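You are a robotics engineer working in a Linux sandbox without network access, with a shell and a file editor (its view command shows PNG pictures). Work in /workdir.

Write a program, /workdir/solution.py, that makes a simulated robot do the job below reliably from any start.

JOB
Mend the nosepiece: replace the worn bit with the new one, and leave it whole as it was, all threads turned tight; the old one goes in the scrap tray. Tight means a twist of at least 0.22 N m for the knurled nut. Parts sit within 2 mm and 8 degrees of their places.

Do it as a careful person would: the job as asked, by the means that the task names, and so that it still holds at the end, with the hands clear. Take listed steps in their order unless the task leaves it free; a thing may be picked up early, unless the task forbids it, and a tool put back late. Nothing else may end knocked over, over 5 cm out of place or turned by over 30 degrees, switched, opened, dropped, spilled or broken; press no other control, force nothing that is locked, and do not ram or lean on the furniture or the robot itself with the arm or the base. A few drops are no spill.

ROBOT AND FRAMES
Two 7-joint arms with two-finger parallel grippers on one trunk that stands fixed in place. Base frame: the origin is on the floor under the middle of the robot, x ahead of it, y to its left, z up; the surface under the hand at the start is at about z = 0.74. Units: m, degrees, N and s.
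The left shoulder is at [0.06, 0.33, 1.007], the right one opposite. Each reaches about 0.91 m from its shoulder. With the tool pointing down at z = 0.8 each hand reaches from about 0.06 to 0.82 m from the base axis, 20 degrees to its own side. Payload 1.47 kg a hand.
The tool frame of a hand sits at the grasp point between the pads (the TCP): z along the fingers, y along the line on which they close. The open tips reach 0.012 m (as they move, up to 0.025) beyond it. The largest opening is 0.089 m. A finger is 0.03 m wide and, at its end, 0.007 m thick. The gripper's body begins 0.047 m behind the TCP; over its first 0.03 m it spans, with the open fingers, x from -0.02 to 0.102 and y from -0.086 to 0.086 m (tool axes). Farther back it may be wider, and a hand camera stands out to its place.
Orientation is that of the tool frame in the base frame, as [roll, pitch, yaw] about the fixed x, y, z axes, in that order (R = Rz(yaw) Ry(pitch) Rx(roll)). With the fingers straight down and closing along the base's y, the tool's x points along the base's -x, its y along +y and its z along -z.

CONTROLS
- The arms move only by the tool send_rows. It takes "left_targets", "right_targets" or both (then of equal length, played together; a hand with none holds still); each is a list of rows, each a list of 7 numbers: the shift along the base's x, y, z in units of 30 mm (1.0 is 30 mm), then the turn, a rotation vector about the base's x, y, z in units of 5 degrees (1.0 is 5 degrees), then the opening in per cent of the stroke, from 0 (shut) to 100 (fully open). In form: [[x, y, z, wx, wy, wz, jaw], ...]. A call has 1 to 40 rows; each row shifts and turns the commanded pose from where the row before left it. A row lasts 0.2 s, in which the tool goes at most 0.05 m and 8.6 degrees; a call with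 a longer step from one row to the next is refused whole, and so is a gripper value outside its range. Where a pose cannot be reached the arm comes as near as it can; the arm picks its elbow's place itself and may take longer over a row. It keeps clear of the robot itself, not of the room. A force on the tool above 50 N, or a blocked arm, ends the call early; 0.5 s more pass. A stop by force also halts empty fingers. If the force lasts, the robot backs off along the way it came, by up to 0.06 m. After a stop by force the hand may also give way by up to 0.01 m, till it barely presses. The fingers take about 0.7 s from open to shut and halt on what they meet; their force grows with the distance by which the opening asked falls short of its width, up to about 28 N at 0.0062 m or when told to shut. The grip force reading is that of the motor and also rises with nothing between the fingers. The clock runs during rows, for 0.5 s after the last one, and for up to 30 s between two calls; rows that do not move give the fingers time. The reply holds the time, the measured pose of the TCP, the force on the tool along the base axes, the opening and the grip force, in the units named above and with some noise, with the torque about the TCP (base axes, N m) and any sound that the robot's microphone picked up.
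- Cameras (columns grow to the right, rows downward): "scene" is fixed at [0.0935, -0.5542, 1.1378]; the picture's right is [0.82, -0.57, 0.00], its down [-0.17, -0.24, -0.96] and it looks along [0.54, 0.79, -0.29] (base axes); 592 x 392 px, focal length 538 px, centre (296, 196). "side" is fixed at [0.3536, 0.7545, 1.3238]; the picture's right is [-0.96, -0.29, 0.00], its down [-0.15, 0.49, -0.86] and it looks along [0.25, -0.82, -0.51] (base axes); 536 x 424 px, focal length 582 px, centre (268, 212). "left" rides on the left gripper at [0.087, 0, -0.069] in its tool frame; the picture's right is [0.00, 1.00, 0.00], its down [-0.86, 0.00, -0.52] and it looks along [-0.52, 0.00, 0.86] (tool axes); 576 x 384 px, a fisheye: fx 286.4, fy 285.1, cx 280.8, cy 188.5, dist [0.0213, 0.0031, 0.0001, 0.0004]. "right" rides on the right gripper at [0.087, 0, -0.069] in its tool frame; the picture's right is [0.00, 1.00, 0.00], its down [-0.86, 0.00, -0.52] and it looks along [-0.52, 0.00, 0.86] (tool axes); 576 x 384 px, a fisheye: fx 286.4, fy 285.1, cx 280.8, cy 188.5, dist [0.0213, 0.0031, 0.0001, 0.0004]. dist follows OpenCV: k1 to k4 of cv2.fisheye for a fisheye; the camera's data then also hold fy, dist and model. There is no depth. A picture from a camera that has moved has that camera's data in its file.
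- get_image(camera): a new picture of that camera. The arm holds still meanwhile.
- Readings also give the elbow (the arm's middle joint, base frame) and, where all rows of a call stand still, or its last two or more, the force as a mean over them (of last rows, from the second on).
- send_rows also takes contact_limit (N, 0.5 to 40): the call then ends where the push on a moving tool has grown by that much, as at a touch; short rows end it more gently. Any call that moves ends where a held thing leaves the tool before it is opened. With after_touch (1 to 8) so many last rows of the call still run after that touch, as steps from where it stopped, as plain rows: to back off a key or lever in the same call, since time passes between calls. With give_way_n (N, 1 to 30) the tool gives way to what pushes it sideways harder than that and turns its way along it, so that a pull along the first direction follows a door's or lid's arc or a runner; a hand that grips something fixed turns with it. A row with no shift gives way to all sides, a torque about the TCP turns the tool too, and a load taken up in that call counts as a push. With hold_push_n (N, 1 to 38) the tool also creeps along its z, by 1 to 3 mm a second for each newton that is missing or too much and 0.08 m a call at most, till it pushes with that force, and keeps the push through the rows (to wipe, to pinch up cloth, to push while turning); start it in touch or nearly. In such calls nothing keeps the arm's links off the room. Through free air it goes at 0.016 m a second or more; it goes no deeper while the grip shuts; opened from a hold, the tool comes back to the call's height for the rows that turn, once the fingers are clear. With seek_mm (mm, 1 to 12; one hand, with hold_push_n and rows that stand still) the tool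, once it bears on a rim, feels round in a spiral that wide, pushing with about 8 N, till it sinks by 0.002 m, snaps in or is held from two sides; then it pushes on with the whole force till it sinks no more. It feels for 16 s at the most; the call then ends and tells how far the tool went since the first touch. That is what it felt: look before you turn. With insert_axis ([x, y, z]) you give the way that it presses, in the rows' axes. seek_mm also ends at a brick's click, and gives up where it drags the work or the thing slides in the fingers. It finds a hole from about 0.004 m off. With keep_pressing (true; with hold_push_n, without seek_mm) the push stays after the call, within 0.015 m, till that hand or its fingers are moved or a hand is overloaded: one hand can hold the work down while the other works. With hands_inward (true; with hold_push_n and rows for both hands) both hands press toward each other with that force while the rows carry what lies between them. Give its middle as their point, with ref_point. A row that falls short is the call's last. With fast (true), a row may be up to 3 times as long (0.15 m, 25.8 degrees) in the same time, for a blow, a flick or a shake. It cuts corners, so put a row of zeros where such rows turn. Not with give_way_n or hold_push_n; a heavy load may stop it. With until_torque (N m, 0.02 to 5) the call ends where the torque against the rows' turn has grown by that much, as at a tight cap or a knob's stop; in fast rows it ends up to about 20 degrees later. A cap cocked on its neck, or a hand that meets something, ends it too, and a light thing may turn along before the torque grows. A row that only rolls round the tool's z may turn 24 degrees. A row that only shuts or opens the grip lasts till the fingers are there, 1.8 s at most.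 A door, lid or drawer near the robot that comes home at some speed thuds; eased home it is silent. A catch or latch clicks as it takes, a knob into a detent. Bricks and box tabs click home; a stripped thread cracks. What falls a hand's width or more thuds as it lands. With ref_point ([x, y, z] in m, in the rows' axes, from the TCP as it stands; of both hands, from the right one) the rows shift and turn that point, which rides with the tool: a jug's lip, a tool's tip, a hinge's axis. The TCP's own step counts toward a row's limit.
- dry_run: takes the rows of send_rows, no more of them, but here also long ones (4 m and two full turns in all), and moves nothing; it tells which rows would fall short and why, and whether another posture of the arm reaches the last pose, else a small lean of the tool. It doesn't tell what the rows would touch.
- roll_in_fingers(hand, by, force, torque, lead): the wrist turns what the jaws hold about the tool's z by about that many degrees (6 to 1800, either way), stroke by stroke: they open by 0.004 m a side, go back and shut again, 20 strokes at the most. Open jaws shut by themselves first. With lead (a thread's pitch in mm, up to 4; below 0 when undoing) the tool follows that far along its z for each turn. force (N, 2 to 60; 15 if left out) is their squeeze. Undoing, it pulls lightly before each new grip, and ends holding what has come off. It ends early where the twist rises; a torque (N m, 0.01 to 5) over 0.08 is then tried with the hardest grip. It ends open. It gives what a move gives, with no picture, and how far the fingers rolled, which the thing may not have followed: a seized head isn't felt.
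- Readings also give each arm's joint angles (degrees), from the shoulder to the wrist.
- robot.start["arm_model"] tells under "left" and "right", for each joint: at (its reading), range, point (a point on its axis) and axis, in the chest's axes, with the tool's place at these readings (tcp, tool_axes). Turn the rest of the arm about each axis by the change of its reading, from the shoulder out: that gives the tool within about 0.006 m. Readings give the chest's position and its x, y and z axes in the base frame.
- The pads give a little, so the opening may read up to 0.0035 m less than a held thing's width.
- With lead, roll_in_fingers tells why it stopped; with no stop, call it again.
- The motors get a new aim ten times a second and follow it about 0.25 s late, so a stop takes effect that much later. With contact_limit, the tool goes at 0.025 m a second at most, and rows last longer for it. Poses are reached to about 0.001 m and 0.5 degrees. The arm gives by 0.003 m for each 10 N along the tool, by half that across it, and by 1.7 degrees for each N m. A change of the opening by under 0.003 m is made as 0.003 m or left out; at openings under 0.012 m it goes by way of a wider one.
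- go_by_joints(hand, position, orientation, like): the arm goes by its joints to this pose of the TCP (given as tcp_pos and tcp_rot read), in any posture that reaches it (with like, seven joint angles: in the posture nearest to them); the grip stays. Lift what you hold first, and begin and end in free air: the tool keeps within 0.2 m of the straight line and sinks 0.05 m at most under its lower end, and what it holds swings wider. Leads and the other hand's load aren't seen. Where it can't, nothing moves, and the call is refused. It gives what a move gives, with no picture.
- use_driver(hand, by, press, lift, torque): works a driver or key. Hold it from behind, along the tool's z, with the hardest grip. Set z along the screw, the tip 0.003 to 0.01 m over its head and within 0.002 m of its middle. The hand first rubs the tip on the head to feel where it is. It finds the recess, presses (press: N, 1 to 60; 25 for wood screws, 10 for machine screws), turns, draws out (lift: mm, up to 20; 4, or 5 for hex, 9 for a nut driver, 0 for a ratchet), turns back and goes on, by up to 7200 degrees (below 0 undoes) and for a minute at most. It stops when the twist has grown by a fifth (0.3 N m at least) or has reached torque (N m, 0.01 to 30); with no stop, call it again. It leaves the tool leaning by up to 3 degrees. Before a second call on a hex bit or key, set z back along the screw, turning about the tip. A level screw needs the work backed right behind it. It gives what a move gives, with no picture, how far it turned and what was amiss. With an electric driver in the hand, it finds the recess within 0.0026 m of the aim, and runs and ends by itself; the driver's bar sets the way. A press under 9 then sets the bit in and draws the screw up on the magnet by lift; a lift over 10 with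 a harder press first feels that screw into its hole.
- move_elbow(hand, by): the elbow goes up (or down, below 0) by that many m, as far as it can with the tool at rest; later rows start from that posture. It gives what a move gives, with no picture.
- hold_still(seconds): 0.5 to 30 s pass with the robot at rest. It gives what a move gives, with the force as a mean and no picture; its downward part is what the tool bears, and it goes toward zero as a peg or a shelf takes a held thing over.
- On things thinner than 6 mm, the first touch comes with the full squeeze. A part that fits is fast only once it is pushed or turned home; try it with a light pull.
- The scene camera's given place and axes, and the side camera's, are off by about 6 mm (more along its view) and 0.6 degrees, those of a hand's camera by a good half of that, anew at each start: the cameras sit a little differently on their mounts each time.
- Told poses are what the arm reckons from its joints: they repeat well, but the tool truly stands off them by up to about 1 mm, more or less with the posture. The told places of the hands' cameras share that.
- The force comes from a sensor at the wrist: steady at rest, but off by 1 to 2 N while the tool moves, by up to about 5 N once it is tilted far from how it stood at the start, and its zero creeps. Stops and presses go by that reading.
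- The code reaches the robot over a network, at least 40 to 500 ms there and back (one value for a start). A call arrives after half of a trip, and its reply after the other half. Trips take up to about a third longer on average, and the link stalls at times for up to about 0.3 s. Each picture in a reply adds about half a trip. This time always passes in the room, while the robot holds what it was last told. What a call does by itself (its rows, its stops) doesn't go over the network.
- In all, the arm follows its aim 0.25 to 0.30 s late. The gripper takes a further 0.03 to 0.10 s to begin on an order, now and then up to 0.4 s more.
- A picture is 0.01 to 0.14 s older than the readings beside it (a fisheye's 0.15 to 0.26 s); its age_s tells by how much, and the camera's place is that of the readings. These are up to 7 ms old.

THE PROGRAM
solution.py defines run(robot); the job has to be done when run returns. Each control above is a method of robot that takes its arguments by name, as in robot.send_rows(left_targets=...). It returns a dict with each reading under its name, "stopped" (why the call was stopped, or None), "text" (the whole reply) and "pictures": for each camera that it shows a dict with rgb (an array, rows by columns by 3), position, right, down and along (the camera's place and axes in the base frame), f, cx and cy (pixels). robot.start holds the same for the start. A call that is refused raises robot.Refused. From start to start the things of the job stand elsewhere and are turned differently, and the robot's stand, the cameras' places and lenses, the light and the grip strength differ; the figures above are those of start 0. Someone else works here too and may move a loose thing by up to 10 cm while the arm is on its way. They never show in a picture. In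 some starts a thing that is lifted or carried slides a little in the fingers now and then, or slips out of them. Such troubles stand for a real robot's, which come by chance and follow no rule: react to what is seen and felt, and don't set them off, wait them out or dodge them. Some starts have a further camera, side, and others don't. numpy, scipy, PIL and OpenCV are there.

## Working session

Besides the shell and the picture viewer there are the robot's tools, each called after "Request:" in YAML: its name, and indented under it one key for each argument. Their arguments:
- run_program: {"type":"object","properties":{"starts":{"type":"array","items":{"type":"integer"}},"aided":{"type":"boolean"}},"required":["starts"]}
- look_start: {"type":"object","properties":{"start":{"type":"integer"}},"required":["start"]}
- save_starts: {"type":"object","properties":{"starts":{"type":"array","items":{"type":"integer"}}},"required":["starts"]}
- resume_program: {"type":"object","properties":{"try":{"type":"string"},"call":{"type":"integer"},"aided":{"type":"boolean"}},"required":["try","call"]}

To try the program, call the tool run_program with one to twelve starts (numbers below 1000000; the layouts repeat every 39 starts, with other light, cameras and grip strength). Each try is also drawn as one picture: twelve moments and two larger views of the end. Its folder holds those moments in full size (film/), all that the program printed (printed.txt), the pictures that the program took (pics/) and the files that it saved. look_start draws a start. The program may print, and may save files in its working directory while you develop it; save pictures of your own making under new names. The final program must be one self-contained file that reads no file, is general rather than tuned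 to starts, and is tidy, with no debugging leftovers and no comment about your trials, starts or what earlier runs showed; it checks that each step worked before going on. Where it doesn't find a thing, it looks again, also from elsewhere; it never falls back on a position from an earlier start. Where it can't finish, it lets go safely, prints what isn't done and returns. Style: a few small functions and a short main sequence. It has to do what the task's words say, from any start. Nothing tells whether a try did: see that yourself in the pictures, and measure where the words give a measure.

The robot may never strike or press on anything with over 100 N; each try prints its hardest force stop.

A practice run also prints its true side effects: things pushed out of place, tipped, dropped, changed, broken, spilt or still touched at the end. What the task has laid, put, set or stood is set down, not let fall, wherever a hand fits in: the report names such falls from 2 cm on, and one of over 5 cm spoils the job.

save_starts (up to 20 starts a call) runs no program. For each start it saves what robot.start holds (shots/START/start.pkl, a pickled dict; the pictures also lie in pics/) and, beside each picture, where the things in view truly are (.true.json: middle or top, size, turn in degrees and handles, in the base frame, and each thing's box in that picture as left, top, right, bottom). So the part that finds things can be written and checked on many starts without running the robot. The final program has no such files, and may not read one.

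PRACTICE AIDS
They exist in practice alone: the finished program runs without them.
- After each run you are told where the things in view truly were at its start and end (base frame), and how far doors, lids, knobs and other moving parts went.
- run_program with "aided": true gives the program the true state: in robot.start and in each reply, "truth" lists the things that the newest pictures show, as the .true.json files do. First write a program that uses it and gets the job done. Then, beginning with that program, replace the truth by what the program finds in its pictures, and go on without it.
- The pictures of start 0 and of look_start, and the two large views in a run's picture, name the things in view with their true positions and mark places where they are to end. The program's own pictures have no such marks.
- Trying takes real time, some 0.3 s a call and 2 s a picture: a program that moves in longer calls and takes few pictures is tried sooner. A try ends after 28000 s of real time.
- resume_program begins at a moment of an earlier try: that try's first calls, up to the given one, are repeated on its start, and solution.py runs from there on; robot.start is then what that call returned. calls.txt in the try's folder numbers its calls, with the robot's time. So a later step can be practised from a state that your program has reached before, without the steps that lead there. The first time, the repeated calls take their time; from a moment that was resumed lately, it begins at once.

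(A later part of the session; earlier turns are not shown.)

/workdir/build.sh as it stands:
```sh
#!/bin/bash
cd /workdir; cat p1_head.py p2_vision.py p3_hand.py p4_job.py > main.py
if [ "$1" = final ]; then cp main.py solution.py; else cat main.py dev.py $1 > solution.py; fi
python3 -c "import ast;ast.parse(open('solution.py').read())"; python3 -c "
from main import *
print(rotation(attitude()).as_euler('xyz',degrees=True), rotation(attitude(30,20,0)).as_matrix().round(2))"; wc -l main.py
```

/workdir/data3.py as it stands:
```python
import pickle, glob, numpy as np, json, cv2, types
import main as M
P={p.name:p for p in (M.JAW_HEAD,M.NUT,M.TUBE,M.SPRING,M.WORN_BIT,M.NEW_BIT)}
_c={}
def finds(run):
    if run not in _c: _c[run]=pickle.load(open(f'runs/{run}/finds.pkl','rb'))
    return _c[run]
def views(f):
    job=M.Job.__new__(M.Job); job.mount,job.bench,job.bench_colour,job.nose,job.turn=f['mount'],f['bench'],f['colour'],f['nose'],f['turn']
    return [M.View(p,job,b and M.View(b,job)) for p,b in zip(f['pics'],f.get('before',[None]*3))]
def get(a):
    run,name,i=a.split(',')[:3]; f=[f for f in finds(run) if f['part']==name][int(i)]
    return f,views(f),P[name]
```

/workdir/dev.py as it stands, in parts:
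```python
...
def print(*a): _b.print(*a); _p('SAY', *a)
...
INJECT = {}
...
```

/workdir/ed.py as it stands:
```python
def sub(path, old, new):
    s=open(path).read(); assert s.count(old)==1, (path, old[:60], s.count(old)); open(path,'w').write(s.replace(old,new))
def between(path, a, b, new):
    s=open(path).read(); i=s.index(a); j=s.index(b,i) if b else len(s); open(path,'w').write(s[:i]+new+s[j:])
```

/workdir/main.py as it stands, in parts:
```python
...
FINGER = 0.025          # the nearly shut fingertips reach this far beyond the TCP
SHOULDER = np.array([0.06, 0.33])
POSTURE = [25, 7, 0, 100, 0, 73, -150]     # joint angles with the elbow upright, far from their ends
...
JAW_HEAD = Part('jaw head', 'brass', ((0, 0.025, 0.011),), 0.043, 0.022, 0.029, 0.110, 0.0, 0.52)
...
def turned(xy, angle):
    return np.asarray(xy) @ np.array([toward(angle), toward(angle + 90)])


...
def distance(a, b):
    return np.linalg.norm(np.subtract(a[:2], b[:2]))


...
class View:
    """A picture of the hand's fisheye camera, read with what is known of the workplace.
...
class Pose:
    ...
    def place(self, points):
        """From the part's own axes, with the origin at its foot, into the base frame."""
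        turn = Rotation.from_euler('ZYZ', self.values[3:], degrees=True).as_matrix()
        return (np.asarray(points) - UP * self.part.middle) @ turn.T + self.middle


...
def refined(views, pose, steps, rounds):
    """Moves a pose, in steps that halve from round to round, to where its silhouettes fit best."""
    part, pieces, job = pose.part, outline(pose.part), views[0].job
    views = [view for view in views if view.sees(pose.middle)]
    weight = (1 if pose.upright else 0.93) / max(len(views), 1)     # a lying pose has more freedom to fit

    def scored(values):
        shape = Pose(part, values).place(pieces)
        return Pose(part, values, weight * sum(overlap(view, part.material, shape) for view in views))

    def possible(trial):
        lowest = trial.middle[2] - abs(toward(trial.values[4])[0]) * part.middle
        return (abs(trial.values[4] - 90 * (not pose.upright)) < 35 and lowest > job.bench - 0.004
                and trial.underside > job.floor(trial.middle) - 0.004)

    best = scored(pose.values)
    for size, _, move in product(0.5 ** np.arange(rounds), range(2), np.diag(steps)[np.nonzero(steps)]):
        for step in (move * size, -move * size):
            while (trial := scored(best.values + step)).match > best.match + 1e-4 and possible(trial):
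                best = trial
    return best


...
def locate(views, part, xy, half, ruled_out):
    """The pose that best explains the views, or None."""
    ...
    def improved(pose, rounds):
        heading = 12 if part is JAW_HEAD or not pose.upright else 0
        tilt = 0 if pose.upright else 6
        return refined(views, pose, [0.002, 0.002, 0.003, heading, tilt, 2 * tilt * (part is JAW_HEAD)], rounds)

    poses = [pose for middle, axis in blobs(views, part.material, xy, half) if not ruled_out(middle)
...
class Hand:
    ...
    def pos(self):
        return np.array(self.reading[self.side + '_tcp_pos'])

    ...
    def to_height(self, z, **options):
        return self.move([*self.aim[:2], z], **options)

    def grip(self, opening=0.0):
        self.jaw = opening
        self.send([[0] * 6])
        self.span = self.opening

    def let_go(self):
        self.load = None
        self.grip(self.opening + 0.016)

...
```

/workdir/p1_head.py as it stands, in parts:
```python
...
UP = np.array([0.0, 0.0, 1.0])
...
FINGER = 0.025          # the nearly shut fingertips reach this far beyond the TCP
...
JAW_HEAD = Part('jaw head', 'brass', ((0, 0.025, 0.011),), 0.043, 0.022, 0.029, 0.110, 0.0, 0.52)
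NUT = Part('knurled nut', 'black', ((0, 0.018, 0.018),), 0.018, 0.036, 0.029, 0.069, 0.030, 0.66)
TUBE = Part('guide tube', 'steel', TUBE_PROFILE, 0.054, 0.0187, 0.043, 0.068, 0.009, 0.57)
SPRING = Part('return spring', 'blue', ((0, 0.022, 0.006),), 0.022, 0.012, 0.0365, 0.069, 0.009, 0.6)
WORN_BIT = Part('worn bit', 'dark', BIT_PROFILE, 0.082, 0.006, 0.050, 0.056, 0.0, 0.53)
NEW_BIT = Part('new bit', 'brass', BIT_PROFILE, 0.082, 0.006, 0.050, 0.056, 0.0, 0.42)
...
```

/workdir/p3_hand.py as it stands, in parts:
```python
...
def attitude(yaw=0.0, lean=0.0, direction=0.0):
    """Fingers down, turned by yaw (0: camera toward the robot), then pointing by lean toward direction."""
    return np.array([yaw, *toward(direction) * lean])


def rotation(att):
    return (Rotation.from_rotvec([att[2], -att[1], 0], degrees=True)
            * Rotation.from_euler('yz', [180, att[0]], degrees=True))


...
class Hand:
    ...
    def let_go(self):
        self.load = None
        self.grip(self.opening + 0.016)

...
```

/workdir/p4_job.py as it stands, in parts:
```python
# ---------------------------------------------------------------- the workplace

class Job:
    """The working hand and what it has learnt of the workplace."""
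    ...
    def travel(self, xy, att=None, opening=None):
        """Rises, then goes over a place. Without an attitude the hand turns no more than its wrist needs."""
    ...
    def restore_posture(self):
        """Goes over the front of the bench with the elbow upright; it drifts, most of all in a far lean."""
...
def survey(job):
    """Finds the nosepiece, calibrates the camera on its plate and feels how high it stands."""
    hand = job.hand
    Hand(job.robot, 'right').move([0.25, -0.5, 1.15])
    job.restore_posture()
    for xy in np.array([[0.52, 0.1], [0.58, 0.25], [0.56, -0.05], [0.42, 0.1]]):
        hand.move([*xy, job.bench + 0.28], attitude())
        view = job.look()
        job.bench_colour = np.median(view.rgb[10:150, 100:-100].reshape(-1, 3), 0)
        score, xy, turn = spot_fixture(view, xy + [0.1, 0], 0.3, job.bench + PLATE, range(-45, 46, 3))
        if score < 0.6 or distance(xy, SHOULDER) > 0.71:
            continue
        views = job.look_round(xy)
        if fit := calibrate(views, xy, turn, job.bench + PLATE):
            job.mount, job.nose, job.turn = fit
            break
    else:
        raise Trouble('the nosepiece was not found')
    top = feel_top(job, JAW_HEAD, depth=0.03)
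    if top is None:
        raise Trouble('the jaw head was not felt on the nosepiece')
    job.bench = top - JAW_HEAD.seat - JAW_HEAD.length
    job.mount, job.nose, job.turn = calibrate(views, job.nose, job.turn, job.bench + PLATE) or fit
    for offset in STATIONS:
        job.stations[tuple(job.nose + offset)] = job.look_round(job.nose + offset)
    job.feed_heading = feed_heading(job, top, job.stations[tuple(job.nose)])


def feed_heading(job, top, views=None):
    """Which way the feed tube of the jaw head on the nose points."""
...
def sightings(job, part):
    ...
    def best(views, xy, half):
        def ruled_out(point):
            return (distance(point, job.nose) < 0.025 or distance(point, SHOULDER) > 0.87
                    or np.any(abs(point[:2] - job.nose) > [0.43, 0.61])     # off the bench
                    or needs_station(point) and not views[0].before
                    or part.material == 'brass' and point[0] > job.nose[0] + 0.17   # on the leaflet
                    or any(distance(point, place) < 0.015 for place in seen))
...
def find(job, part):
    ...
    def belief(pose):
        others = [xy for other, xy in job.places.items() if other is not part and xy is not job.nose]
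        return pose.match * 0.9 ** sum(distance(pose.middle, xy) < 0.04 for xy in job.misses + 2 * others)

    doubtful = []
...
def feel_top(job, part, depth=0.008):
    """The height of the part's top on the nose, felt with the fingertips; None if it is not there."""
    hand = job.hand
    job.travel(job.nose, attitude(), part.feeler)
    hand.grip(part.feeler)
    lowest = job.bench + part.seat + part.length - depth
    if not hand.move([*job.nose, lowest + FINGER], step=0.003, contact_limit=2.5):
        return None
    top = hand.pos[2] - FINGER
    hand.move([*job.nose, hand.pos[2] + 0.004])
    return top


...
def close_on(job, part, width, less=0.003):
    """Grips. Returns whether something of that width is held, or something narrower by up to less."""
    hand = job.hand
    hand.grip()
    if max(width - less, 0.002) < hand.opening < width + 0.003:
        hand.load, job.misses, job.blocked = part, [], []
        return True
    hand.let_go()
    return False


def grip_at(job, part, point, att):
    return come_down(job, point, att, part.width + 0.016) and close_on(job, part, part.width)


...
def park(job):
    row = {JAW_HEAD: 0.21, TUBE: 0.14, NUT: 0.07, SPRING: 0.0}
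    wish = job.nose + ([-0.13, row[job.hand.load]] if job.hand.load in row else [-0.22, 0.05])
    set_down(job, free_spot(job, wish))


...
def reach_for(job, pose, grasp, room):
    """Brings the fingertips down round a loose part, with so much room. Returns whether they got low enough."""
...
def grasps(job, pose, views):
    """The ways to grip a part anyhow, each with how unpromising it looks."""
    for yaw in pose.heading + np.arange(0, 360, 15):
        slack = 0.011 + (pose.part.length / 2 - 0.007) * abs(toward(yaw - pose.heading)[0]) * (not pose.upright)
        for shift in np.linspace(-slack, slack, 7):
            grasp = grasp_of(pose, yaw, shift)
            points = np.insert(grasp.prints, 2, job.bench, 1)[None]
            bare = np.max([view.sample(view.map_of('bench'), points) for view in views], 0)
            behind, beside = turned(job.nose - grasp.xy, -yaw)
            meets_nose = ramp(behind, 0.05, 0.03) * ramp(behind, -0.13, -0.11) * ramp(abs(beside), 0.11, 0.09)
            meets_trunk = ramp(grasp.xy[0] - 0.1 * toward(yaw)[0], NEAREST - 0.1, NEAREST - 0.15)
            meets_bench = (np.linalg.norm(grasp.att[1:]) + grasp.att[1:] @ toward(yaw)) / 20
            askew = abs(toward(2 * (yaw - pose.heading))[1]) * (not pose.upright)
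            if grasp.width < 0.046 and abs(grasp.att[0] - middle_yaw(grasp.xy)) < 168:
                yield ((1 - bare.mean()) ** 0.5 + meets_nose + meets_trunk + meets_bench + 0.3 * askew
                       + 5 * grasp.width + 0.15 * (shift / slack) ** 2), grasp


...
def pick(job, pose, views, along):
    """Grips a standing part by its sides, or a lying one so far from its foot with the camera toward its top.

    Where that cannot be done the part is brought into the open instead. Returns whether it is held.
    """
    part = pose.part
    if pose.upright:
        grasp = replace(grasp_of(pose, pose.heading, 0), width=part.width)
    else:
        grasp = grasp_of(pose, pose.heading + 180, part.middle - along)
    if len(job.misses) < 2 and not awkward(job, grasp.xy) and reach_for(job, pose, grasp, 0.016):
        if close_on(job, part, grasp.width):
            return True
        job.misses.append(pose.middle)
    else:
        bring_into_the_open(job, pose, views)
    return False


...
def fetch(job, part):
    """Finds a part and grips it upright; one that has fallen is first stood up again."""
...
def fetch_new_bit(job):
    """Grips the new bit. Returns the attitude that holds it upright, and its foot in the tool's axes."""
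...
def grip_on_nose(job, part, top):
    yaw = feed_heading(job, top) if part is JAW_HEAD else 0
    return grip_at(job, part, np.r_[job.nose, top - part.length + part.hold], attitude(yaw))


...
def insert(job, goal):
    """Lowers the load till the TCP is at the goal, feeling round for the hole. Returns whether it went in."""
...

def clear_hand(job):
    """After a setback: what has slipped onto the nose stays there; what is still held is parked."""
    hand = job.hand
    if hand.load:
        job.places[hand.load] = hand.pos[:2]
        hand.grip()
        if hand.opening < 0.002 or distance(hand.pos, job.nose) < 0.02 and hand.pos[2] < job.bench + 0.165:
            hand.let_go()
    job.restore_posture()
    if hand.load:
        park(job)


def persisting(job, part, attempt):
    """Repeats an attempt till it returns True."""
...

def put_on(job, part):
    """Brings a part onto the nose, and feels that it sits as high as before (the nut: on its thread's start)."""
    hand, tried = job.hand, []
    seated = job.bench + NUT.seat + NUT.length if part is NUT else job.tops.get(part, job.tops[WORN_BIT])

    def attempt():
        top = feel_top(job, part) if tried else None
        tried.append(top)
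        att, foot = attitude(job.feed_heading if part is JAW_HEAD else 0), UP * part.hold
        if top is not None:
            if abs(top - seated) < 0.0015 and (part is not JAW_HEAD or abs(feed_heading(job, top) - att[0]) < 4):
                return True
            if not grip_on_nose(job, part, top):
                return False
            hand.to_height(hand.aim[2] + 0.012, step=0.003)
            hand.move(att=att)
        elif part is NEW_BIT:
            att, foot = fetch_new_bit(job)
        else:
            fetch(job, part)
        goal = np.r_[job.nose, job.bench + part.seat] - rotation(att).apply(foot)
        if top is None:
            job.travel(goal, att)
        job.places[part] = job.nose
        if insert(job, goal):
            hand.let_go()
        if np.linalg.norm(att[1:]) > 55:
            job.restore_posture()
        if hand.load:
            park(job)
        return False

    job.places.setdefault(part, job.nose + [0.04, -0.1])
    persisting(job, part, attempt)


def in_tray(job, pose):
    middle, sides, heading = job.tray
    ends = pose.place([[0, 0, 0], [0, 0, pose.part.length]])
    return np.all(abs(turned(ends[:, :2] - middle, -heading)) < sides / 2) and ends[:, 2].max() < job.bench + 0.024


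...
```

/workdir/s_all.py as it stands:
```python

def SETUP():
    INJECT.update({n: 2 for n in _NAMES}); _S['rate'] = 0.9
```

```bash
cd /workdir && cat > e3.py <<'EOF'
from ed import *
sub('p4_job.py',"""        return pose.match * 0.9 ** sum(distance(pose.middle, xy) < 0.04 for xy in job.misses + 2 * others)
""","""        doubts = sum(distance(pose.middle, xy) < 0.04 for xy in job.misses + 2 * others)
        return pose.match * 0.9 ** doubts * np.interp(distance(pose.middle, job.places[part]), [0.06, 0.2], [1.2, 1])
""")
sub('p4_job.py',"""part.material == 'brass' and point[0] > job.nose[0] + 0.17   # on the leaflet""","""part.material in ('brass', 'dark') and point[0] > job.nose[0] + 0.17     # on the leaflet""")
sub('p4_job.py',"max(width - less, 0.002) < hand.opening","max(width - less, THINNEST) < hand.opening")
sub('p4_job.py',"if grasp.width < 0.046 and","if THINNEST < grasp.width < 0.046 and")
sub('p1_head.py',"SHOULDER =","THINNEST = 0.0045       # anything thinner between the fingers may be the tray's wall\nSHOULDER =")
between('p4_job.py',"def clear_hand(","    job.restore_posture()\n    if hand.load",'''def clear_hand(job):
    """After a setback: what is partly on the nose is lowered onto it; what else is still held is parked."""
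    hand = job.hand
    if hand.load:
        job.places[hand.load] = hand.pos[:2]
        hand.grip()
        if hand.opening < 0.002:
            hand.let_go()
        elif distance(hand.pos, job.nose) < 0.02 and hand.pos[2] < job.bench + 0.165:
            hand.to_height(job.bench + 0.09, step=0.003, contact_limit=2.5)
            hand.let_go()
''')
sub('p2_vision.py',"""    best = scored(pose.values)
    for size, _, move in product(0.5 ** np.arange(rounds), range(2), np.diag(steps)[np.nonzero(steps)]):
""","""    best, moves = scored(pose.values), np.diag(steps)[np.nonzero(steps)].astype(float)
    moves[:, :2] = turned(moves[:, :2], pose.heading)
    for size, _, move in product(0.5 ** np.arange(rounds), range(2), moves):
""")
sub('p2_vision.py',"""        return refined(views, pose, [0.002, 0.002, 0.003, heading, tilt, 2 * tilt * (part is JAW_HEAD)], rounds)
""","""        along = 0.002 if pose.upright else part.length / 10
        return refined(views, pose, [along, 0.002, 0.003, heading, tilt, 2 * tilt * (part is JAW_HEAD)], rounds)
""")
sub('p2_vision.py','''    """Moves a pose, in steps that halve from round to round, to where its silhouettes fit best."""''','''    """Moves a pose to where its silhouettes fit best; the steps (the first along its heading) halve each round."""''')
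EOF
python3 e3.py; cp main.py main_old.py; ./build.sh s_all.py; cat > t19.py <<'EOF'
import sys,time; from data3 import *
import data3, main_old as O
from multiprocessing import Pool
def one(a):
    f,vs,part=get(a); t=f['truth'][part.name]; c=np.array(t['centre']); nose=f['nose']; out=[]
    for mod in (O,M):
        job=mod.Job.__new__(mod.Job); job.__dict__.update(vs[0].job.__dict__)
        v2=[mod.View(v.picture,job,v.before and mod.View(v.before.picture,job)) for v in vs]
        P=[p for p in (mod.JAW_HEAD,mod.NUT,mod.TUBE,mod.SPRING,mod.WORN_BIT,mod.NEW_BIT) if p.name==part.name][0]
        p=mod.locate(v2,P,f['xy'],f['half'],lambda p: M.distance(p,nose)<0.025)
        out.append((p.match,np.linalg.norm((p.place([0.008*(part.name=='jaw head'),0,part.length/2])-c)[:2])*1000) if p else (0,999))
    return a,out,t['tilt']
if __name__=='__main__':
    jobs=[]
    for r in sorted(glob.glob('runs/'+sys.argv[1]+'*')):
        r=r[5:]
        for name in sys.argv[2:]:
            last=None
            for i,f in enumerate([f for f in finds(r) if f['part']==name]):
                t=f['truth'].get(name)
                if t and t['tilt']>45 and np.all(abs(np.array(t['centre'][:2])-f['xy'])<min(f['half'],0.1)) and abs(t['at']-f['t'])<1 and (t['centre'],f['t'])!=last:
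                    jobs.append(f'{r},{name},{i}'); last=(t['centre'],f['t'])
    with Pool(2) as pool: R=pool.map(one,jobs)
    E=np.array([r[1] for r in R]); print(len(R),'mean match',E[:,:,0].mean(0).round(3),'err>3',(E[:,:,1]>3).sum(0),'err>8',(E[:,:,1]>8).sum(0))
    for a,o,t in R:
        if o[1][1]>6: print(a,np.round(o,2).tolist(),t)
EOF
python3 t19.py '03[4-7]' 'worn bit' 'new bit'; python3 t19.py '03[4-7]' 'guide tube' 'knurled nut' 'return spring' 'jaw head'
```

```text
[1.80000000e+02 1.27222187e-14 1.80000000e+02] [[-0.81 -0.47  0.34]
 [-0.5   0.87  0.  ]
 [-0.3  -0.17 -0.94]]
1209 main.pyTraceback (most recent call last):
  File "/workdir/t19.py", line 21, in <module>
    if t and t['tilt']>45 and np.all(abs(np.array(t['centre'][:2])-f['xy'])<min(f['half'],0.1)) and abs(t['at']-f['t'])<1 and (t['centre'],f['t'])!=last:
                                         ~~~~~~~~~~~~~~~~~~~~~~~~~^~~~~~~~
ValueError: operands could not be broadcast together with shapes (2,) (3,) 
Traceback (most recent call last):
  File "/workdir/t19.py", line 21, in <module>
    if t and t['tilt']>45 and np.all(abs(np.array(t['centre'][:2])-f['xy'])<min(f['half'],0.1)) and abs(t['at']-f['t'])<1 and (t['centre'],f['t'])!=last:
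                                         ~~~~~~~~~~~~~~~~~~~~~~~~~^~~~~~~~
ValueError: operands could not be broadcast together with shapes (2,) (3,) 
```

```bash
cd /workdir && sed -i "s/-f\['xy'\])<min/-f['xy'][:2])<min/" t19.py; python3 t19.py '03[4-7]' 'worn bit' 'new bit'; python3 t19.py '03[4-7]' 'guide tube' 'knurled nut' 'return spring' 'jaw head'
```

```text
116 mean match [0.623 0.634] err>3 [24  3] err>8 [9 2]
036_start1,worn bit,0 [[0.57, 18.26], [0.58, 9.54]] 93
037_start47,worn bit,31 [[0.58, 319.2], [0.58, 318.44]] 93
55 mean match [0.766 0.766] err>3 [2 2] err>8 [0 0]
```

```bash
cd /workdir && ./build.sh
```

```text
[1.80000000e+02 1.27222187e-14 1.80000000e+02] [[-0.81 -0.47  0.34]
 [-0.5   0.87  0.  ]
 [-0.3  -0.17 -0.94]]
1209 main.py
```

Request:
run_program:
  starts: [17,18,19,46,50,51,53,54,55,56,57,58]
  aided: true

```text
start 17: the program ran to its end; ended at 808 s after 425 calls; force stops 0; side effects: none; picture: runs/038_start17/film.png
truly, at the start (base frame, m): new bit middle [0.653, -0.102, 0.789], turned -76.0 degrees; guide tube middle [0.633, 0.055, 0.835], turned -90.0 degrees; knurled nut middle [0.633, 0.055, 0.814], turned -90.0 degrees; jaw head middle [0.641, 0.055, 0.872], turned -90.0 degrees; scrap tray top [0.543, -0.145, 0.744], turned -90.0 degrees; scrap tray middle [0.543, -0.145, 0.754], turned -90.0 degrees
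truly, at the end (base frame, m): new bit middle [0.633, 0.055, 0.837], turned -67.0 degrees; guide tube middle [0.633, 0.055, 0.835], turned -101.0 degrees; knurled nut middle [0.633, 0.055, 0.814], turned -112.0 degrees; jaw head middle [0.641, 0.055, 0.871], turned -92.0 degrees; worn bit middle [0.543, -0.144, 0.748], turned 30.0 degrees; scrap tray top [0.543, -0.145, 0.744], turned -90.0 degrees; kitting board middle [0.633, 0.245, 0.748], turned -90.0 degrees; leaflet middle [0.84, 0.154, 0.873], turned -86.0 degrees
The nut is tightened with 0.50 N m.
The nosepiece is mended and the worn bit lies in the scrap tray.

start 18: the program ran to its end; ended at 715 s after 392 calls; force stops 0; side effects: none; picture: runs/038_start18/film.png
truly, at the start (base frame, m): new bit middle [0.746, -0.026, 0.789], turned -94.0 degrees; guide tube middle [0.633, 0.055, 0.835], turned -90.0 degrees; knurled nut middle [0.633, 0.055, 0.814], turned -90.0 degrees; jaw head middle [0.641, 0.055, 0.872], turned -90.0 degrees; scrap tray top [0.543, -0.145, 0.744], turned -90.0 degrees; scrap tray middle [0.543, -0.145, 0.754], turned -90.0 degrees; kitting board middle [0.633, 0.245, 0.748], turned -90.0 degrees
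truly, at the end (base frame, m): new bit middle [0.633, 0.055, 0.837], turned -92.0 degrees; guide tube middle [0.633, 0.055, 0.835], turned -105.0 degrees; knurled nut middle [0.633, 0.055, 0.814], turned -121.0 degrees; jaw head middle [0.641, 0.054, 0.871], turned -91.0 degrees; worn bit middle [0.542, -0.145, 0.748], turned 30.0 degrees; scrap tray top [0.543, -0.145, 0.744], turned -90.0 degrees; kitting board middle [0.633, 0.245, 0.748], turned -90.0 degrees
The nut is tightened with 0.37 N m.
The nosepiece is mended and the worn bit lies in the scrap tray.

start 19: the program ran to its end; ended at 923 s after 415 calls; force stops 0; side effects: none; picture: runs/038_start19/film.png
truly, at the start (base frame, m): new bit middle [0.684, -0.103, 0.789], turned -114.0 degrees; guide tube middle [0.633, 0.055, 0.835], turned -90.0 degrees; knurled nut middle [0.633, 0.055, 0.814], turned -90.0 degrees; jaw head middle [0.641, 0.055, 0.872], turned -90.0 degrees; scrap tray top [0.543, -0.145, 0.744], turned -90.0 degrees; kitting board middle [0.633, 0.245, 0.748], turned -90.0 degrees; scrap tray middle [0.543, -0.145, 0.754], turned -90.0 degrees
truly, at the end (base frame, m): new bit middle [0.633, 0.054, 0.837], turned -104.0 degrees; guide tube middle [0.633, 0.055, 0.835], turned -109.0 degrees; knurled nut middle [0.633, 0.055, 0.814], turned 60.0 degrees; jaw head middle [0.641, 0.055, 0.871], turned -92.0 degrees; worn bit middle [0.541, -0.143, 0.748], turned 30.0 degrees; scrap tray top [0.543, -0.145, 0.744], turned -90.0 degrees; kitting board middle [0.633, 0.245, 0.748], turned -90.0 degrees
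The nut is tightened with 0.45 N m.
The nosepiece is mended and the worn bit lies in the scrap tray.

start 46: the program ran to its end; ended at 825 s after 388 calls; force stops 0; side effects: none; picture: runs/038_start46/film.png
truly, at the start (base frame, m): new bit middle [0.658, -0.058, 0.789], turned -93.0 degrees; guide tube middle [0.633, 0.105, 0.835], turned -90.0 degrees; knurled nut middle [0.633, 0.105, 0.814], turned -90.0 degrees; jaw head middle [0.641, 0.105, 0.872], turned -90.0 degrees; scrap tray top [0.543, -0.095, 0.744], turned -90.0 degrees; scrap tray middle [0.543, -0.095, 0.754], turned -90.0 degrees; kitting board middle [0.656, -0.083, 0.749], turned -93.0 degrees
truly, at the end (base frame, m): new bit middle [0.633, 0.105, 0.837], turned -82.0 degrees; guide tube middle [0.633, 0.105, 0.835], turned -109.0 degrees; knurled nut middle [0.633, 0.105, 0.814], turned 71.0 degrees; jaw head middle [0.641, 0.104, 0.871], turned -93.0 degrees; worn bit middle [0.541, -0.091, 0.748], turned 30.0 degrees; scrap tray top [0.543, -0.095, 0.744], turned -90.0 degrees; kitting board middle [0.633, 0.295, 0.748], turned -90.0 degrees; scrap tray middle [0.543, -0.095, 0.754], turned -90.0 degrees; leaflet middle [0.865, 0.214, 0.873], turned -93.0 degrees; kitting board middle [0.656, -0.083, 0.749], turned -93.0 degrees
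The nut is tightened with 0.40 N m.
The nosepiece is mended and the worn bit lies in the scrap tray.

start 50: the program ran to its end; ended at 850 s after 392 calls; force stops 0; side effects: none; picture: runs/038_start50/film.png
truly, at the start (base frame, m): new bit middle [0.676, 0.002, 0.789], turned -72.0 degrees; guide tube middle [0.633, 0.155, 0.835], turned -90.0 degrees; knurled nut middle [0.633, 0.155, 0.814], turned -90.0 degrees; jaw head middle [0.641, 0.155, 0.872], turned -90.0 degrees; scrap tray top [0.543, -0.045, 0.744], turned -90.0 degrees; kitting board middle [0.633, 0.345, 0.748], turned -90.0 degrees; scrap tray middle [0.543, -0.045, 0.754], turned -90.0 degrees
truly, at the end (base frame, m): new bit middle [0.633, 0.155, 0.837], turned -31.0 degrees; guide tube middle [0.633, 0.155, 0.835], turned -102.0 degrees; knurled nut middle [0.633, 0.155, 0.814], turned -121.0 degrees; jaw head middle [0.641, 0.155, 0.871], turned -89.0 degrees; worn bit middle [0.542, -0.045, 0.748], turned 30.0 degrees; scrap tray top [0.543, -0.045, 0.744], turned -90.0 degrees; kitting board middle [0.633, 0.345, 0.748], turned -90.0 degrees; scrap tray middle [0.543, -0.045, 0.754], turned -90.0 degrees; leaflet middle [0.823, 0.289, 0.873], turned -88.0 degrees; kitting board middle [0.684, -0.022, 0.749], turned -71.0 degrees
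The nut is tightened with 0.37 N m.
The nosepiece is mended and the worn bit lies in the scrap tray.

start 51: the program ran to its end; ended at 808 s after 415 calls; force stops 0; side effects: none; picture: runs/038_start51/film.png
truly, at the start (base frame, m): new bit middle [0.732, -0.065, 0.789], turned -91.0 degrees; guide tube middle [0.683, 0.105, 0.835], turned -90.0 degrees; knurled nut middle [0.683, 0.105, 0.814], turned -90.0 degrees; jaw head middle [0.691, 0.105, 0.872], turned -90.0 degrees; scrap tray top [0.593, -0.095, 0.744], turned -90.0 degrees; kitting board middle [0.683, 0.295, 0.748], turned -90.0 degrees; scrap tray middle [0.593, -0.095, 0.754], turned -90.0 degrees; leaflet middle [0.911, 0.127, 0.873], turned -85.0 degrees
truly, at the end (base frame, m): new bit middle [0.683, 0.105, 0.837], turned -82.0 degrees; guide tube middle [0.683, 0.105, 0.835], turned -102.0 degrees; knurled nut middle [0.683, 0.105, 0.814], turned -119.0 degrees; jaw head middle [0.691, 0.104, 0.871], turned -92.0 degrees; worn bit middle [0.594, -0.094, 0.748], turned 30.0 degrees; scrap tray top [0.593, -0.095, 0.744], turned -90.0 degrees; kitting board middle [0.683, 0.295, 0.748], turned -90.0 degrees; scrap tray middle [0.593, -0.095, 0.754], turned -90.0 degrees
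Trying again: the jaw head slipped.
Trying again: the knurled nut slipped.
The nut is tightened with 0.46 N m.
The nosepiece is mended and the worn bit lies in the scrap tray.

start 53: the program ran to its end; ended at 759 s after 420 calls; force stops 0; side effects: none; picture: runs/038_start53/film.png
truly, at the start (base frame, m): new bit middle [0.657, -0.138, 0.789], turned -81.0 degrees; guide tube middle [0.633, 0.005, 0.835], turned -90.0 degrees; knurled nut middle [0.633, 0.005, 0.814], turned -90.0 degrees; jaw head middle [0.641, 0.005, 0.872], turned -90.0 degrees; scrap tray top [0.543, -0.195, 0.744], turned -90.0 degrees; kitting board middle [0.633, 0.195, 0.748], turned -90.0 degrees; scrap tray middle [0.543, -0.195, 0.754], turned -90.0 degrees
truly, at the end (base frame, m): new bit middle [0.633, 0.005, 0.837], turned -72.0 degrees; guide tube middle [0.633, 0.005, 0.835], turned -109.0 degrees; knurled nut middle [0.633, 0.005, 0.814], turned -130.0 degrees; jaw head middle [0.641, 0.005, 0.871], turned -92.0 degrees; worn bit middle [0.54, -0.194, 0.748], turned 30.0 degrees; scrap tray top [0.543, -0.195, 0.744], turned -90.0 degrees; kitting board middle [0.633, 0.195, 0.748], turned -90.0 degrees
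The nut is tightened with 0.43 N m.
The nosepiece is mended and the worn bit lies in the scrap tray.

start 54: the program ran to its end; ended at 712 s after 389 calls; force stops 0; side effects: none; picture: runs/038_start54/film.png
truly, at the start (base frame, m): new bit middle [0.677, -0.105, 0.789], turned -100.0 degrees; guide tube middle [0.633, 0.055, 0.835], turned -90.0 degrees; knurled nut middle [0.633, 0.055, 0.814], turned -90.0 degrees; jaw head middle [0.641, 0.055, 0.872], turned -90.0 degrees; scrap tray top [0.543, -0.145, 0.744], turned -90.0 degrees; kitting board middle [0.633, 0.245, 0.748], turned -90.0 degrees; scrap tray middle [0.543, -0.145, 0.754], turned -90.0 degrees
truly, at the end (base frame, m): new bit middle [0.563, 0.048, 0.75], turned -29.0 degrees; return spring middle [0.555, 0.057, 0.747], turned -130.0 degrees; guide tube middle [0.633, 0.055, 0.835], turned -106.0 degrees; knurled nut middle [0.633, 0.055, 0.814], turned -121.0 degrees; jaw head middle [0.641, 0.055, 0.871], turned -93.0 degrees; worn bit middle [0.542, -0.143, 0.748], turned 30.0 degrees; scrap tray top [0.543, -0.145, 0.744], turned -90.0 degrees; kitting board middle [0.633, 0.245, 0.748], turned -90.0 degrees
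The nut is tightened with 0.40 N m.
The nosepiece is mended and the worn bit lies in the scrap tray.

start 55: the program ran to its end; ended at 757 s after 379 calls; force stops 0; side effects: none; picture: runs/038_start55/film.png
truly, at the start (base frame, m): new bit middle [0.676, -0.078, 0.789], turned -95.0 degrees; guide tube middle [0.633, 0.055, 0.835], turned -90.0 degrees; knurled nut middle [0.633, 0.055, 0.814], turned -90.0 degrees; jaw head middle [0.641, 0.055, 0.872], turned -90.0 degrees; scrap tray top [0.543, -0.145, 0.744], turned -90.0 degrees; kitting board middle [0.633, 0.245, 0.748], turned -90.0 degrees; scrap tray middle [0.543, -0.145, 0.754], turned -90.0 degrees
truly, at the end (base frame, m): new bit middle [0.633, 0.055, 0.837], turned -88.0 degrees; guide tube middle [0.633, 0.055, 0.835], turned -108.0 degrees; knurled nut middle [0.633, 0.055, 0.814], turned -119.0 degrees; jaw head middle [0.641, 0.055, 0.871], turned -90.0 degrees; worn bit middle [0.543, -0.142, 0.748], turned 30.0 degrees; scrap tray top [0.543, -0.145, 0.744], turned -90.0 degrees; kitting board middle [0.633, 0.245, 0.748], turned -90.0 degrees
The nut is tightened with 0.36 N m.
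The nosepiece is mended and the worn bit lies in the scrap tray.

start 56: the program ran to its end; ended at 849 s after 438 calls; force stops 0; side effects: none; picture: runs/038_start56/film.png
truly, at the start (base frame, m): new bit middle [0.653, -0.102, 0.789], turned -76.0 degrees; guide tube middle [0.633, 0.055, 0.835], turned -90.0 degrees; knurled nut middle [0.633, 0.055, 0.814], turned -90.0 degrees; jaw head middle [0.641, 0.055, 0.872], turned -90.0 degrees; scrap tray top [0.543, -0.145, 0.744], turned -90.0 degrees; kitting board middle [0.633, 0.245, 0.748], turned -90.0 degrees; scrap tray middle [0.543, -0.145, 0.754], turned -90.0 degrees
truly, at the end (base frame, m): new bit middle [0.633, 0.055, 0.837], turned -63.0 degrees; guide tube middle [0.633, 0.055, 0.835], turned -108.0 degrees; knurled nut middle [0.633, 0.055, 0.814], turned -118.0 degrees; jaw head middle [0.641, 0.055, 0.871], turned -90.0 degrees; worn bit middle [0.542, -0.142, 0.748], turned 30.0 degrees; scrap tray top [0.543, -0.145, 0.744], turned -90.0 degrees; kitting board middle [0.633, 0.245, 0.748], turned -90.0 degrees; leaflet middle [0.84, 0.154, 0.873], turned -86.0 degrees
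Trying again: the knurled nut slipped.
The nut is tightened with 0.36 N m.
The nosepiece is mended and the worn bit lies in the scrap tray.

start 57: the program ran to its end; ended at 788 s after 434 calls; force stops 0; side effects: none; picture: runs/038_start57/film.png
truly, at the start (base frame, m): new bit middle [0.746, -0.026, 0.789], turned -94.0 degrees; guide tube middle [0.633, 0.055, 0.835], turned -90.0 degrees; knurled nut middle [0.633, 0.055, 0.814], turned -90.0 degrees; jaw head middle [0.641, 0.055, 0.872], turned -90.0 degrees; scrap tray top [0.543, -0.145, 0.744], turned -90.0 degrees; kitting board middle [0.633, 0.245, 0.748], turned -90.0 degrees; scrap tray middle [0.543, -0.145, 0.754], turned -90.0 degrees
truly, at the end (base frame, m): new bit middle [0.633, 0.055, 0.837], turned -93.0 degrees; guide tube middle [0.633, 0.054, 0.835], turned -109.0 degrees; knurled nut middle [0.633, 0.055, 0.814], turned -119.0 degrees; jaw head middle [0.641, 0.054, 0.871], turned -92.0 degrees; worn bit middle [0.539, -0.144, 0.748], turned 29.0 degrees; scrap tray top [0.543, -0.145, 0.744], turned -90.0 degrees; kitting board middle [0.633, 0.245, 0.748], turned -90.0 degrees
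The nut is tightened with 0.36 N m.
The nosepiece is mended and the worn bit lies in the scrap tray.

start 58: the program ran to its end; ended at 785 s after 388 calls; force stops 0; side effects: none; picture: runs/038_start58/film.png
truly, at the start (base frame, m): new bit middle [0.684, -0.103, 0.789], turned -114.0 degrees; guide tube middle [0.633, 0.055, 0.835], turned -90.0 degrees; knurled nut middle [0.633, 0.055, 0.814], turned -90.0 degrees; jaw head middle [0.641, 0.055, 0.872], turned -90.0 degrees; scrap tray top [0.543, -0.145, 0.744], turned -90.0 degrees; scrap tray middle [0.543, -0.145, 0.754], turned -90.0 degrees; kitting board middle [0.633, 0.245, 0.748], turned -90.0 degrees; kitting board middle [0.674, -0.126, 0.749], turned -114.0 degrees
truly, at the end (base frame, m): new bit middle [0.633, 0.055, 0.837], turned -109.0 degrees; guide tube middle [0.633, 0.054, 0.835], turned -108.0 degrees; knurled nut middle [0.633, 0.055, 0.814], turned -122.0 degrees; jaw head middle [0.641, 0.054, 0.871], turned -91.0 degrees; worn bit middle [0.542, -0.144, 0.748], turned 30.0 degrees; scrap tray top [0.543, -0.145, 0.744], turned -90.0 degrees; kitting board middle [0.633, 0.245, 0.748], turned -90.0 degrees
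The nut is tightened with 0.39 N m.
The nosepiece is mended and the worn bit lies in the scrap tray.
```

```bash
cd /workdir && awk '/> put_on new bit/{p=1} /> put_on knurled/{p=0} p' runs/038_start54/log.txt | tr -s ' ' | sed -E 's/ Tz [-0-9.]*//; s/ J [-0-9]* [-0-9]* [-0-9]*//; s/contact_limit/cl/; s/\(left hand\): the force on the tool//' | awk '/> insert/{p=1} /> (fetch|find)/{p=0} p||/LOCATE|put_on|thud|heard/' | cut -c1-175
```

```text
 > put_on new bit
LOCATE new bit 0.04 - None err None new bit [0.677, -0.105, 0.789] y-100.0 t0 @346.1 0.1s
LOCATE new bit 0.2 - m 0.68 [ 0.6777 -0.1052 0.7875] [20. 0. 0.] err [ 0.7 -0.2 -1.5] new bit [0.677, -0.105, 0.789] y-100.0 t0 @346.1 0.6s
LOCATE new bit 0.04 - m 0.67 [ 0.6777 -0.1052 0.7872] [20. 0. 0.] err [ 0.7 -0.2 -1.8] new bit [0.677, -0.105, 0.789] y-100.0 t0 @354.6 0.6s
 > insert [0.6281 0.0577 0.8472]
 #223 382.8 39r cl=3 [0.6278, 0.0573, 0.8471] [154.4 26.9 -12.9] F [0.3, -0.8, 1.1] op 0.0061 27.3 
 #224 383.8 1r [0.6277, 0.0572, 0.846] [154.4 26.9 -12.9] F [0.1, -0.9, -0.3] op 0.022 0.1 
 > feel_top new bit
 #225 385.6 6r [0.6273, 0.0577, 0.9594] [154.4 26.9 -12.9] F [0.2, -0.7, -0.5] op 0.022 0.0 
 #226 391.0 24r [0.6323, 0.055, 0.9597] [ 0. -0.2 0. ] F [0.1, -0.8, -0.1] op 0.0 22.8 
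 #227 391.8 1r [0.6323, 0.0553, 0.9598] [ 0.1 -0.1 0.1] F [0.2, -0.6, -0.1] op 0.0 22.3 
 #228 396.7 22r cl=2.5 [0.6324, 0.0553, 0.902] [ 0.1 -0.1 0.1] F [0.2, -0.7, 0.7] op 0.0 22.3 ["stopped in row 22  changed by as much as was asked; the commanded pose now lies
 #229 397.5 1r [0.6331, 0.0544, 0.9062] [ 0.1 -0.1 0.1] F [0.2, -0.7, -0.2] op 0.0 23.2 
 < feel_top 0.877 
 > put_on return spring
LOCATE return spring 0.04 - m 0.87 [0.504 0.0552 0.7512] [20. 0. 0.] err [0. 0.2 0.2] return spring [0.504, 0.055, 0.751] y-83.0 t0 @406.6 0.3s
 > insert [0.6336 0.0551 0.8448]
 #248 434.4 39r cl=3 [0.6339, 0.055, 0.8431] [-0.1 0. 0. ] F [0.1, -0.6, 1.7] op 0.0118 28.0 
 #249 435.3 1r [0.6337, 0.0551, 0.8419] [-0.1 0. 0. ] F [-0.1, -0.6, 0.2] op 0.0281 0.2 
 > feel_top return spring
 #250 437.1 6r [0.6332, 0.0552, 0.9588] [ 0. 0.1 -0. ] F [0.0, -1.0, 0.0] op 0.0281 0.0 
 #251 438.3 1r [0.6331, 0.055, 0.9587] [-0.1 0.1 -0. ] F [0.1, -0.9, -0.1] op 0.0099 0.1 
 #252 439.1 1r [0.6331, 0.055, 0.9587] [-0.1 0.1 -0. ] F [0.3, -0.7, 0.1] op 0.0099 0.1 
 #253 447.4 38r cl=2.5 [0.6336, 0.0549, 0.8556] [-0.1 0.2 -0.1] F [-0.5, -0.5, 1.6] op 0.0061 6.9 ["stopped in row 38  changed by as much as was asked; the commanded pose now 
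 #254 448.2 1r [0.6333, 0.0554, 0.8582] [-0.1 0.2 -0.1] F [0.2, -1.3, -0.4] op 0.0061 7.1 
 < feel_top 0.8306 
 > put_on guide tube
LOCATE guide tube 0.04 - m 0.79 [0.504 0.195 0.7683] [20. 0. 0.] err [ 1. -0. 1.3] guide tube [0.503, 0.195, 0.767] y-86.0 t0 @458.1 0.5s
 > insert [0.6336 0.0551 0.8503]
 #273 486.9 38r cl=3 [0.6343, 0.0548, 0.851] [ 0.1 0. -0.1] F [0.3, -0.6, 0.3] op 0.0182 28.0 ["stopped in row 38  changed by as much as was asked; the commanded pose now lies
 #274 487.9 1r [0.6343, 0.0548, 0.851] [ 0.1 0. -0.1] F [0.2, -0.6, 0.0] op 0.0338 0.1 
 > feel_top guide tube
 #275 489.6 6r [0.6341, 0.0544, 0.9585] [ 0.1 0. -0.1] F [-0.3, -0.8, -0.3] op 0.0338 0.1 
 #276 491.0 1r [0.6339, 0.0552, 0.959] [ 0.1 0. -0.1] F [0.1, -0.6, -0.1] op 0.0099 0.0 
 #277 491.8 1r [0.6339, 0.0552, 0.959] [ 0.1 0. -0.1] F [0.0, -0.6, 0.1] op 0.0099 0.1 
 #278 497.6 27r cl=2.5 [0.6337, 0.0551, 0.8866] [ 0.1 0. -0.1] F [-0.2, -0.5, 0.5] op 0.0095 0.0 ["stopped in row 26  changed by as much as was asked; the commanded pose now l
 #279 498.4 1r [0.6338, 0.0552, 0.8908] [ 0.1 0.1 -0.1] F [-0.1, -0.5, -0.3] op 0.0099 0.1 
 < feel_top 0.8616 
```

```bash
cd /workdir && python3 - <<'EOF'
import re,glob,collections,numpy as np
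C=collections.Counter()
for f in sorted(glob.glob('runs/03[0-8]*/log.txt')):
    L=open(f).read().split('\n')
    for i,l in enumerate(L):
        m=re.search(r'> feel_top (return spring|guide tube|knurled nut)',l)
        if m:
            ops=[]
            for k in L[i+1:]:
                if '< feel_top' in k or '! ' in k: break
                o=re.search(r' op (\S+) (\S+)',k)
                if o: ops.append((float(o[1]),float(o[2]),'contact' in k))
            j=[n for n,o in enumerate(ops) if o[2]]
            if j:
                a,b=ops[j[0]-1],ops[j[0]]
                C[m[1],round(b[0]*1000)]+=1
                if abs(a[0]-b[0])>0.0012 or b[1]>2: print(f[5:-8],m[1],[o[:2] for o in ops],k.strip())
print(sorted(C.items()))
EOF
sed -n '253,254p' runs/038_start54/calls.txt | cut -c1-200
```

```text
032_start7 return spring [(0.0281, 0.1), (0.0099, 0.1), (0.0099, 0.0), (0.0064, 0.1), (0.0087, 0.1)] < feel_top 0.8306
038_start50 return spring [(0.0279, 0.1), (0.0099, 0.1), (0.0099, 0.1), (0.0061, 5.7), (0.0061, 5.4)] < feel_top 0.8308
038_start54 return spring [(0.0281, 0.0), (0.0099, 0.1), (0.0099, 0.1), (0.0061, 6.9), (0.0061, 7.1)] < feel_top 0.8306
[(('guide tube', 8), 63), (('guide tube', 9), 24), (('guide tube', 10), 42), (('guide tube', 11), 1), (('knurled nut', 30), 153), (('return spring', 6), 3), (('return spring', 8), 80), (('return spring', 9), 15), (('return spring', 10), 26)]
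253 447.4 s send_rows
254 448.2 s send_rows
```

```bash
cd /workdir && cat > e3.py <<'EOF'
from ed import *
between('p4_job.py',"    if not hand.move([*job.nose, lowest + FINGER]","\n\n# ------",'''    touched = hand.move([*job.nose, lowest + FINGER], step=0.003, contact_limit=2.5)
    top, hand.jaw = hand.pos[2] - FINGER, part.width + ROOM     # narrow fingers could draw the bit along
    hand.move([*job.nose, hand.pos[2] + 0.004], step=0.002)
    return top if touched else None
''')
sub('p1_head.py',"THINNEST =","ROOM = 0.016            # how much wider than a part the fingers open\nTHINNEST =")
sub('p3_hand.py',"self.opening + 0.016","self.opening + ROOM")
sub('p4_job.py',"att, part.width + 0.016) and","att, part.width + ROOM) and")
sub('p4_job.py',"reach_for(job, pose, grasp, 0.016)","reach_for(job, pose, grasp, ROOM)")
between('p4_job.py',"def put_on(","def in_tray(",'''def put_on(job, part):
    """Brings a part onto the nose, and feels that it sits as high as before (the nut: on its thread's start).

    First it makes sure that the part under it is still there.
    """
    hand = job.hand
    seated = job.bench + NUT.seat + NUT.length if part is NUT else job.tops.get(part, job.tops[WORN_BIT])
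    under = {SPRING: NEW_BIT, TUBE: SPRING, NUT: TUBE}.get(part)

    def attempt():
        top = feel_top(job, part)
        att, foot = attitude(job.feed_heading if part is JAW_HEAD else 0), UP * part.hold
        if top is not None:
            if abs(top - seated) < 0.0015 and (part is not JAW_HEAD or abs(feed_heading(job, top) - att[0]) < 4):
                return True
            if not grip_on_nose(job, part, top):
                return False
            hand.to_height(hand.aim[2] + 0.012, step=0.003)
            hand.move(att=att)
        elif part is NEW_BIT:
            att, foot = fetch_new_bit(job)
        else:
            if under:
                put_on(job, under)
            fetch(job, part)
        goal = np.r_[job.nose, job.bench + part.seat] - rotation(att).apply(foot)
        if top is None:
            job.travel(goal, att)
        job.places[part] = job.nose
        if insert(job, goal):
            hand.let_go()
        if np.linalg.norm(att[1:]) > 55:
            job.restore_posture()
        if hand.load:
            park(job)
        return False

    job.places.setdefault(part, job.nose + [0.04, -0.1])
    persisting(job, part, attempt)


''')
EOF
python3 e3.py; ./build.sh; python3 - <<'EOF'
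import re,glob,collections,numpy as np
T=collections.defaultdict(list)
for f in sorted(glob.glob('/workdir/runs/03[5-8]*/log.txt')):
    s=open(f).read(); b=float(re.search(r'SURVEY \[.*?\] \S+ (\S+)',s)[1]); step=None
    for l in s.split('\n'):
        m=re.search(r'> (take_off|put_on|scrap_worn_bit|tighten|survey)',l)
        if m: step=m[1]
        m=re.search(r'> feel_top ([a-z]+ [a-z]+)',l)
        if m: part=m[1]
        m=re.search(r'< feel_top (0\S+)',l)
        if m: T[part,step].append(float(m[1])-b)
for k,v in sorted(T.items()): print(k,len(v),np.round(np.percentile(v,[0,10,50,90,100])*1000,1))
EOF
```

```text
[1.80000000e+02 1.27222187e-14 1.80000000e+02] [[-0.81 -0.47  0.34]
 [-0.5   0.87  0.  ]
 [-0.3  -0.17 -0.94]]
1214 main.py
('guide tube', 'put_on') 24 [122.3 122.4 122.6 122.8 122.8]
('guide tube', 'take_off') 32 [122.4 122.5 122.7 122.8 123.2]
('jaw head', 'put_on') 24 [152.7 152.7 152.8 153.2 153.8]
('jaw head', 'survey') 30 [153. 153. 153. 153. 153.]
('jaw head', 'take_off') 30 [152.6 152.8 153.  153.1 153.3]
('knurled nut', 'put_on') 24 [87.6 87.7 88.1 88.2 88.3]
('knurled nut', 'take_off') 30 [83.1 83.3 83.5 83.6 83.7]
('knurled nut', 'tighten') 24 [83.1 83.2 83.4 83.6 83.9]
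('new bit', 'put_on') 24 [137.5 137.6 137.8 138.  138. ]
('return spring', 'put_on') 24 [90.6 90.8 91.  91.2 91.3]
('return spring', 'take_off') 31 [90.7 90.9 91.1 91.3 91.5]
('worn bit', 'scrap_worn_bit') 29 [137.6 137.6 137.7 137.9 138.2]
```

```bash
cd /workdir && sed -i "s/0.018, 0.036, 0.029, 0.069, 0.030, 0.66/0.018, 0.036, 0.029, 0.070, 0.030, 0.66/" p1_head.py && grep -n "^NUT" p1_head.py && cat > s_all.py <<'EOF'

def SETUP():
    INJECT.update({n: 2 for n in _NAMES}); _S['rate'] = 0.8
EOF
./build.sh s_all.py
```

```text
71:NUT = Part('knurled nut', 'black', ((0, 0.018, 0.018),), 0.018, 0.036, 0.029, 0.070, 0.030, 0.66)
[1.80000000e+02 1.27222187e-14 1.80000000e+02] [[-0.81 -0.47  0.34]
 [-0.5   0.87  0.  ]
 [-0.3  -0.17 -0.94]]
1214 main.py
```

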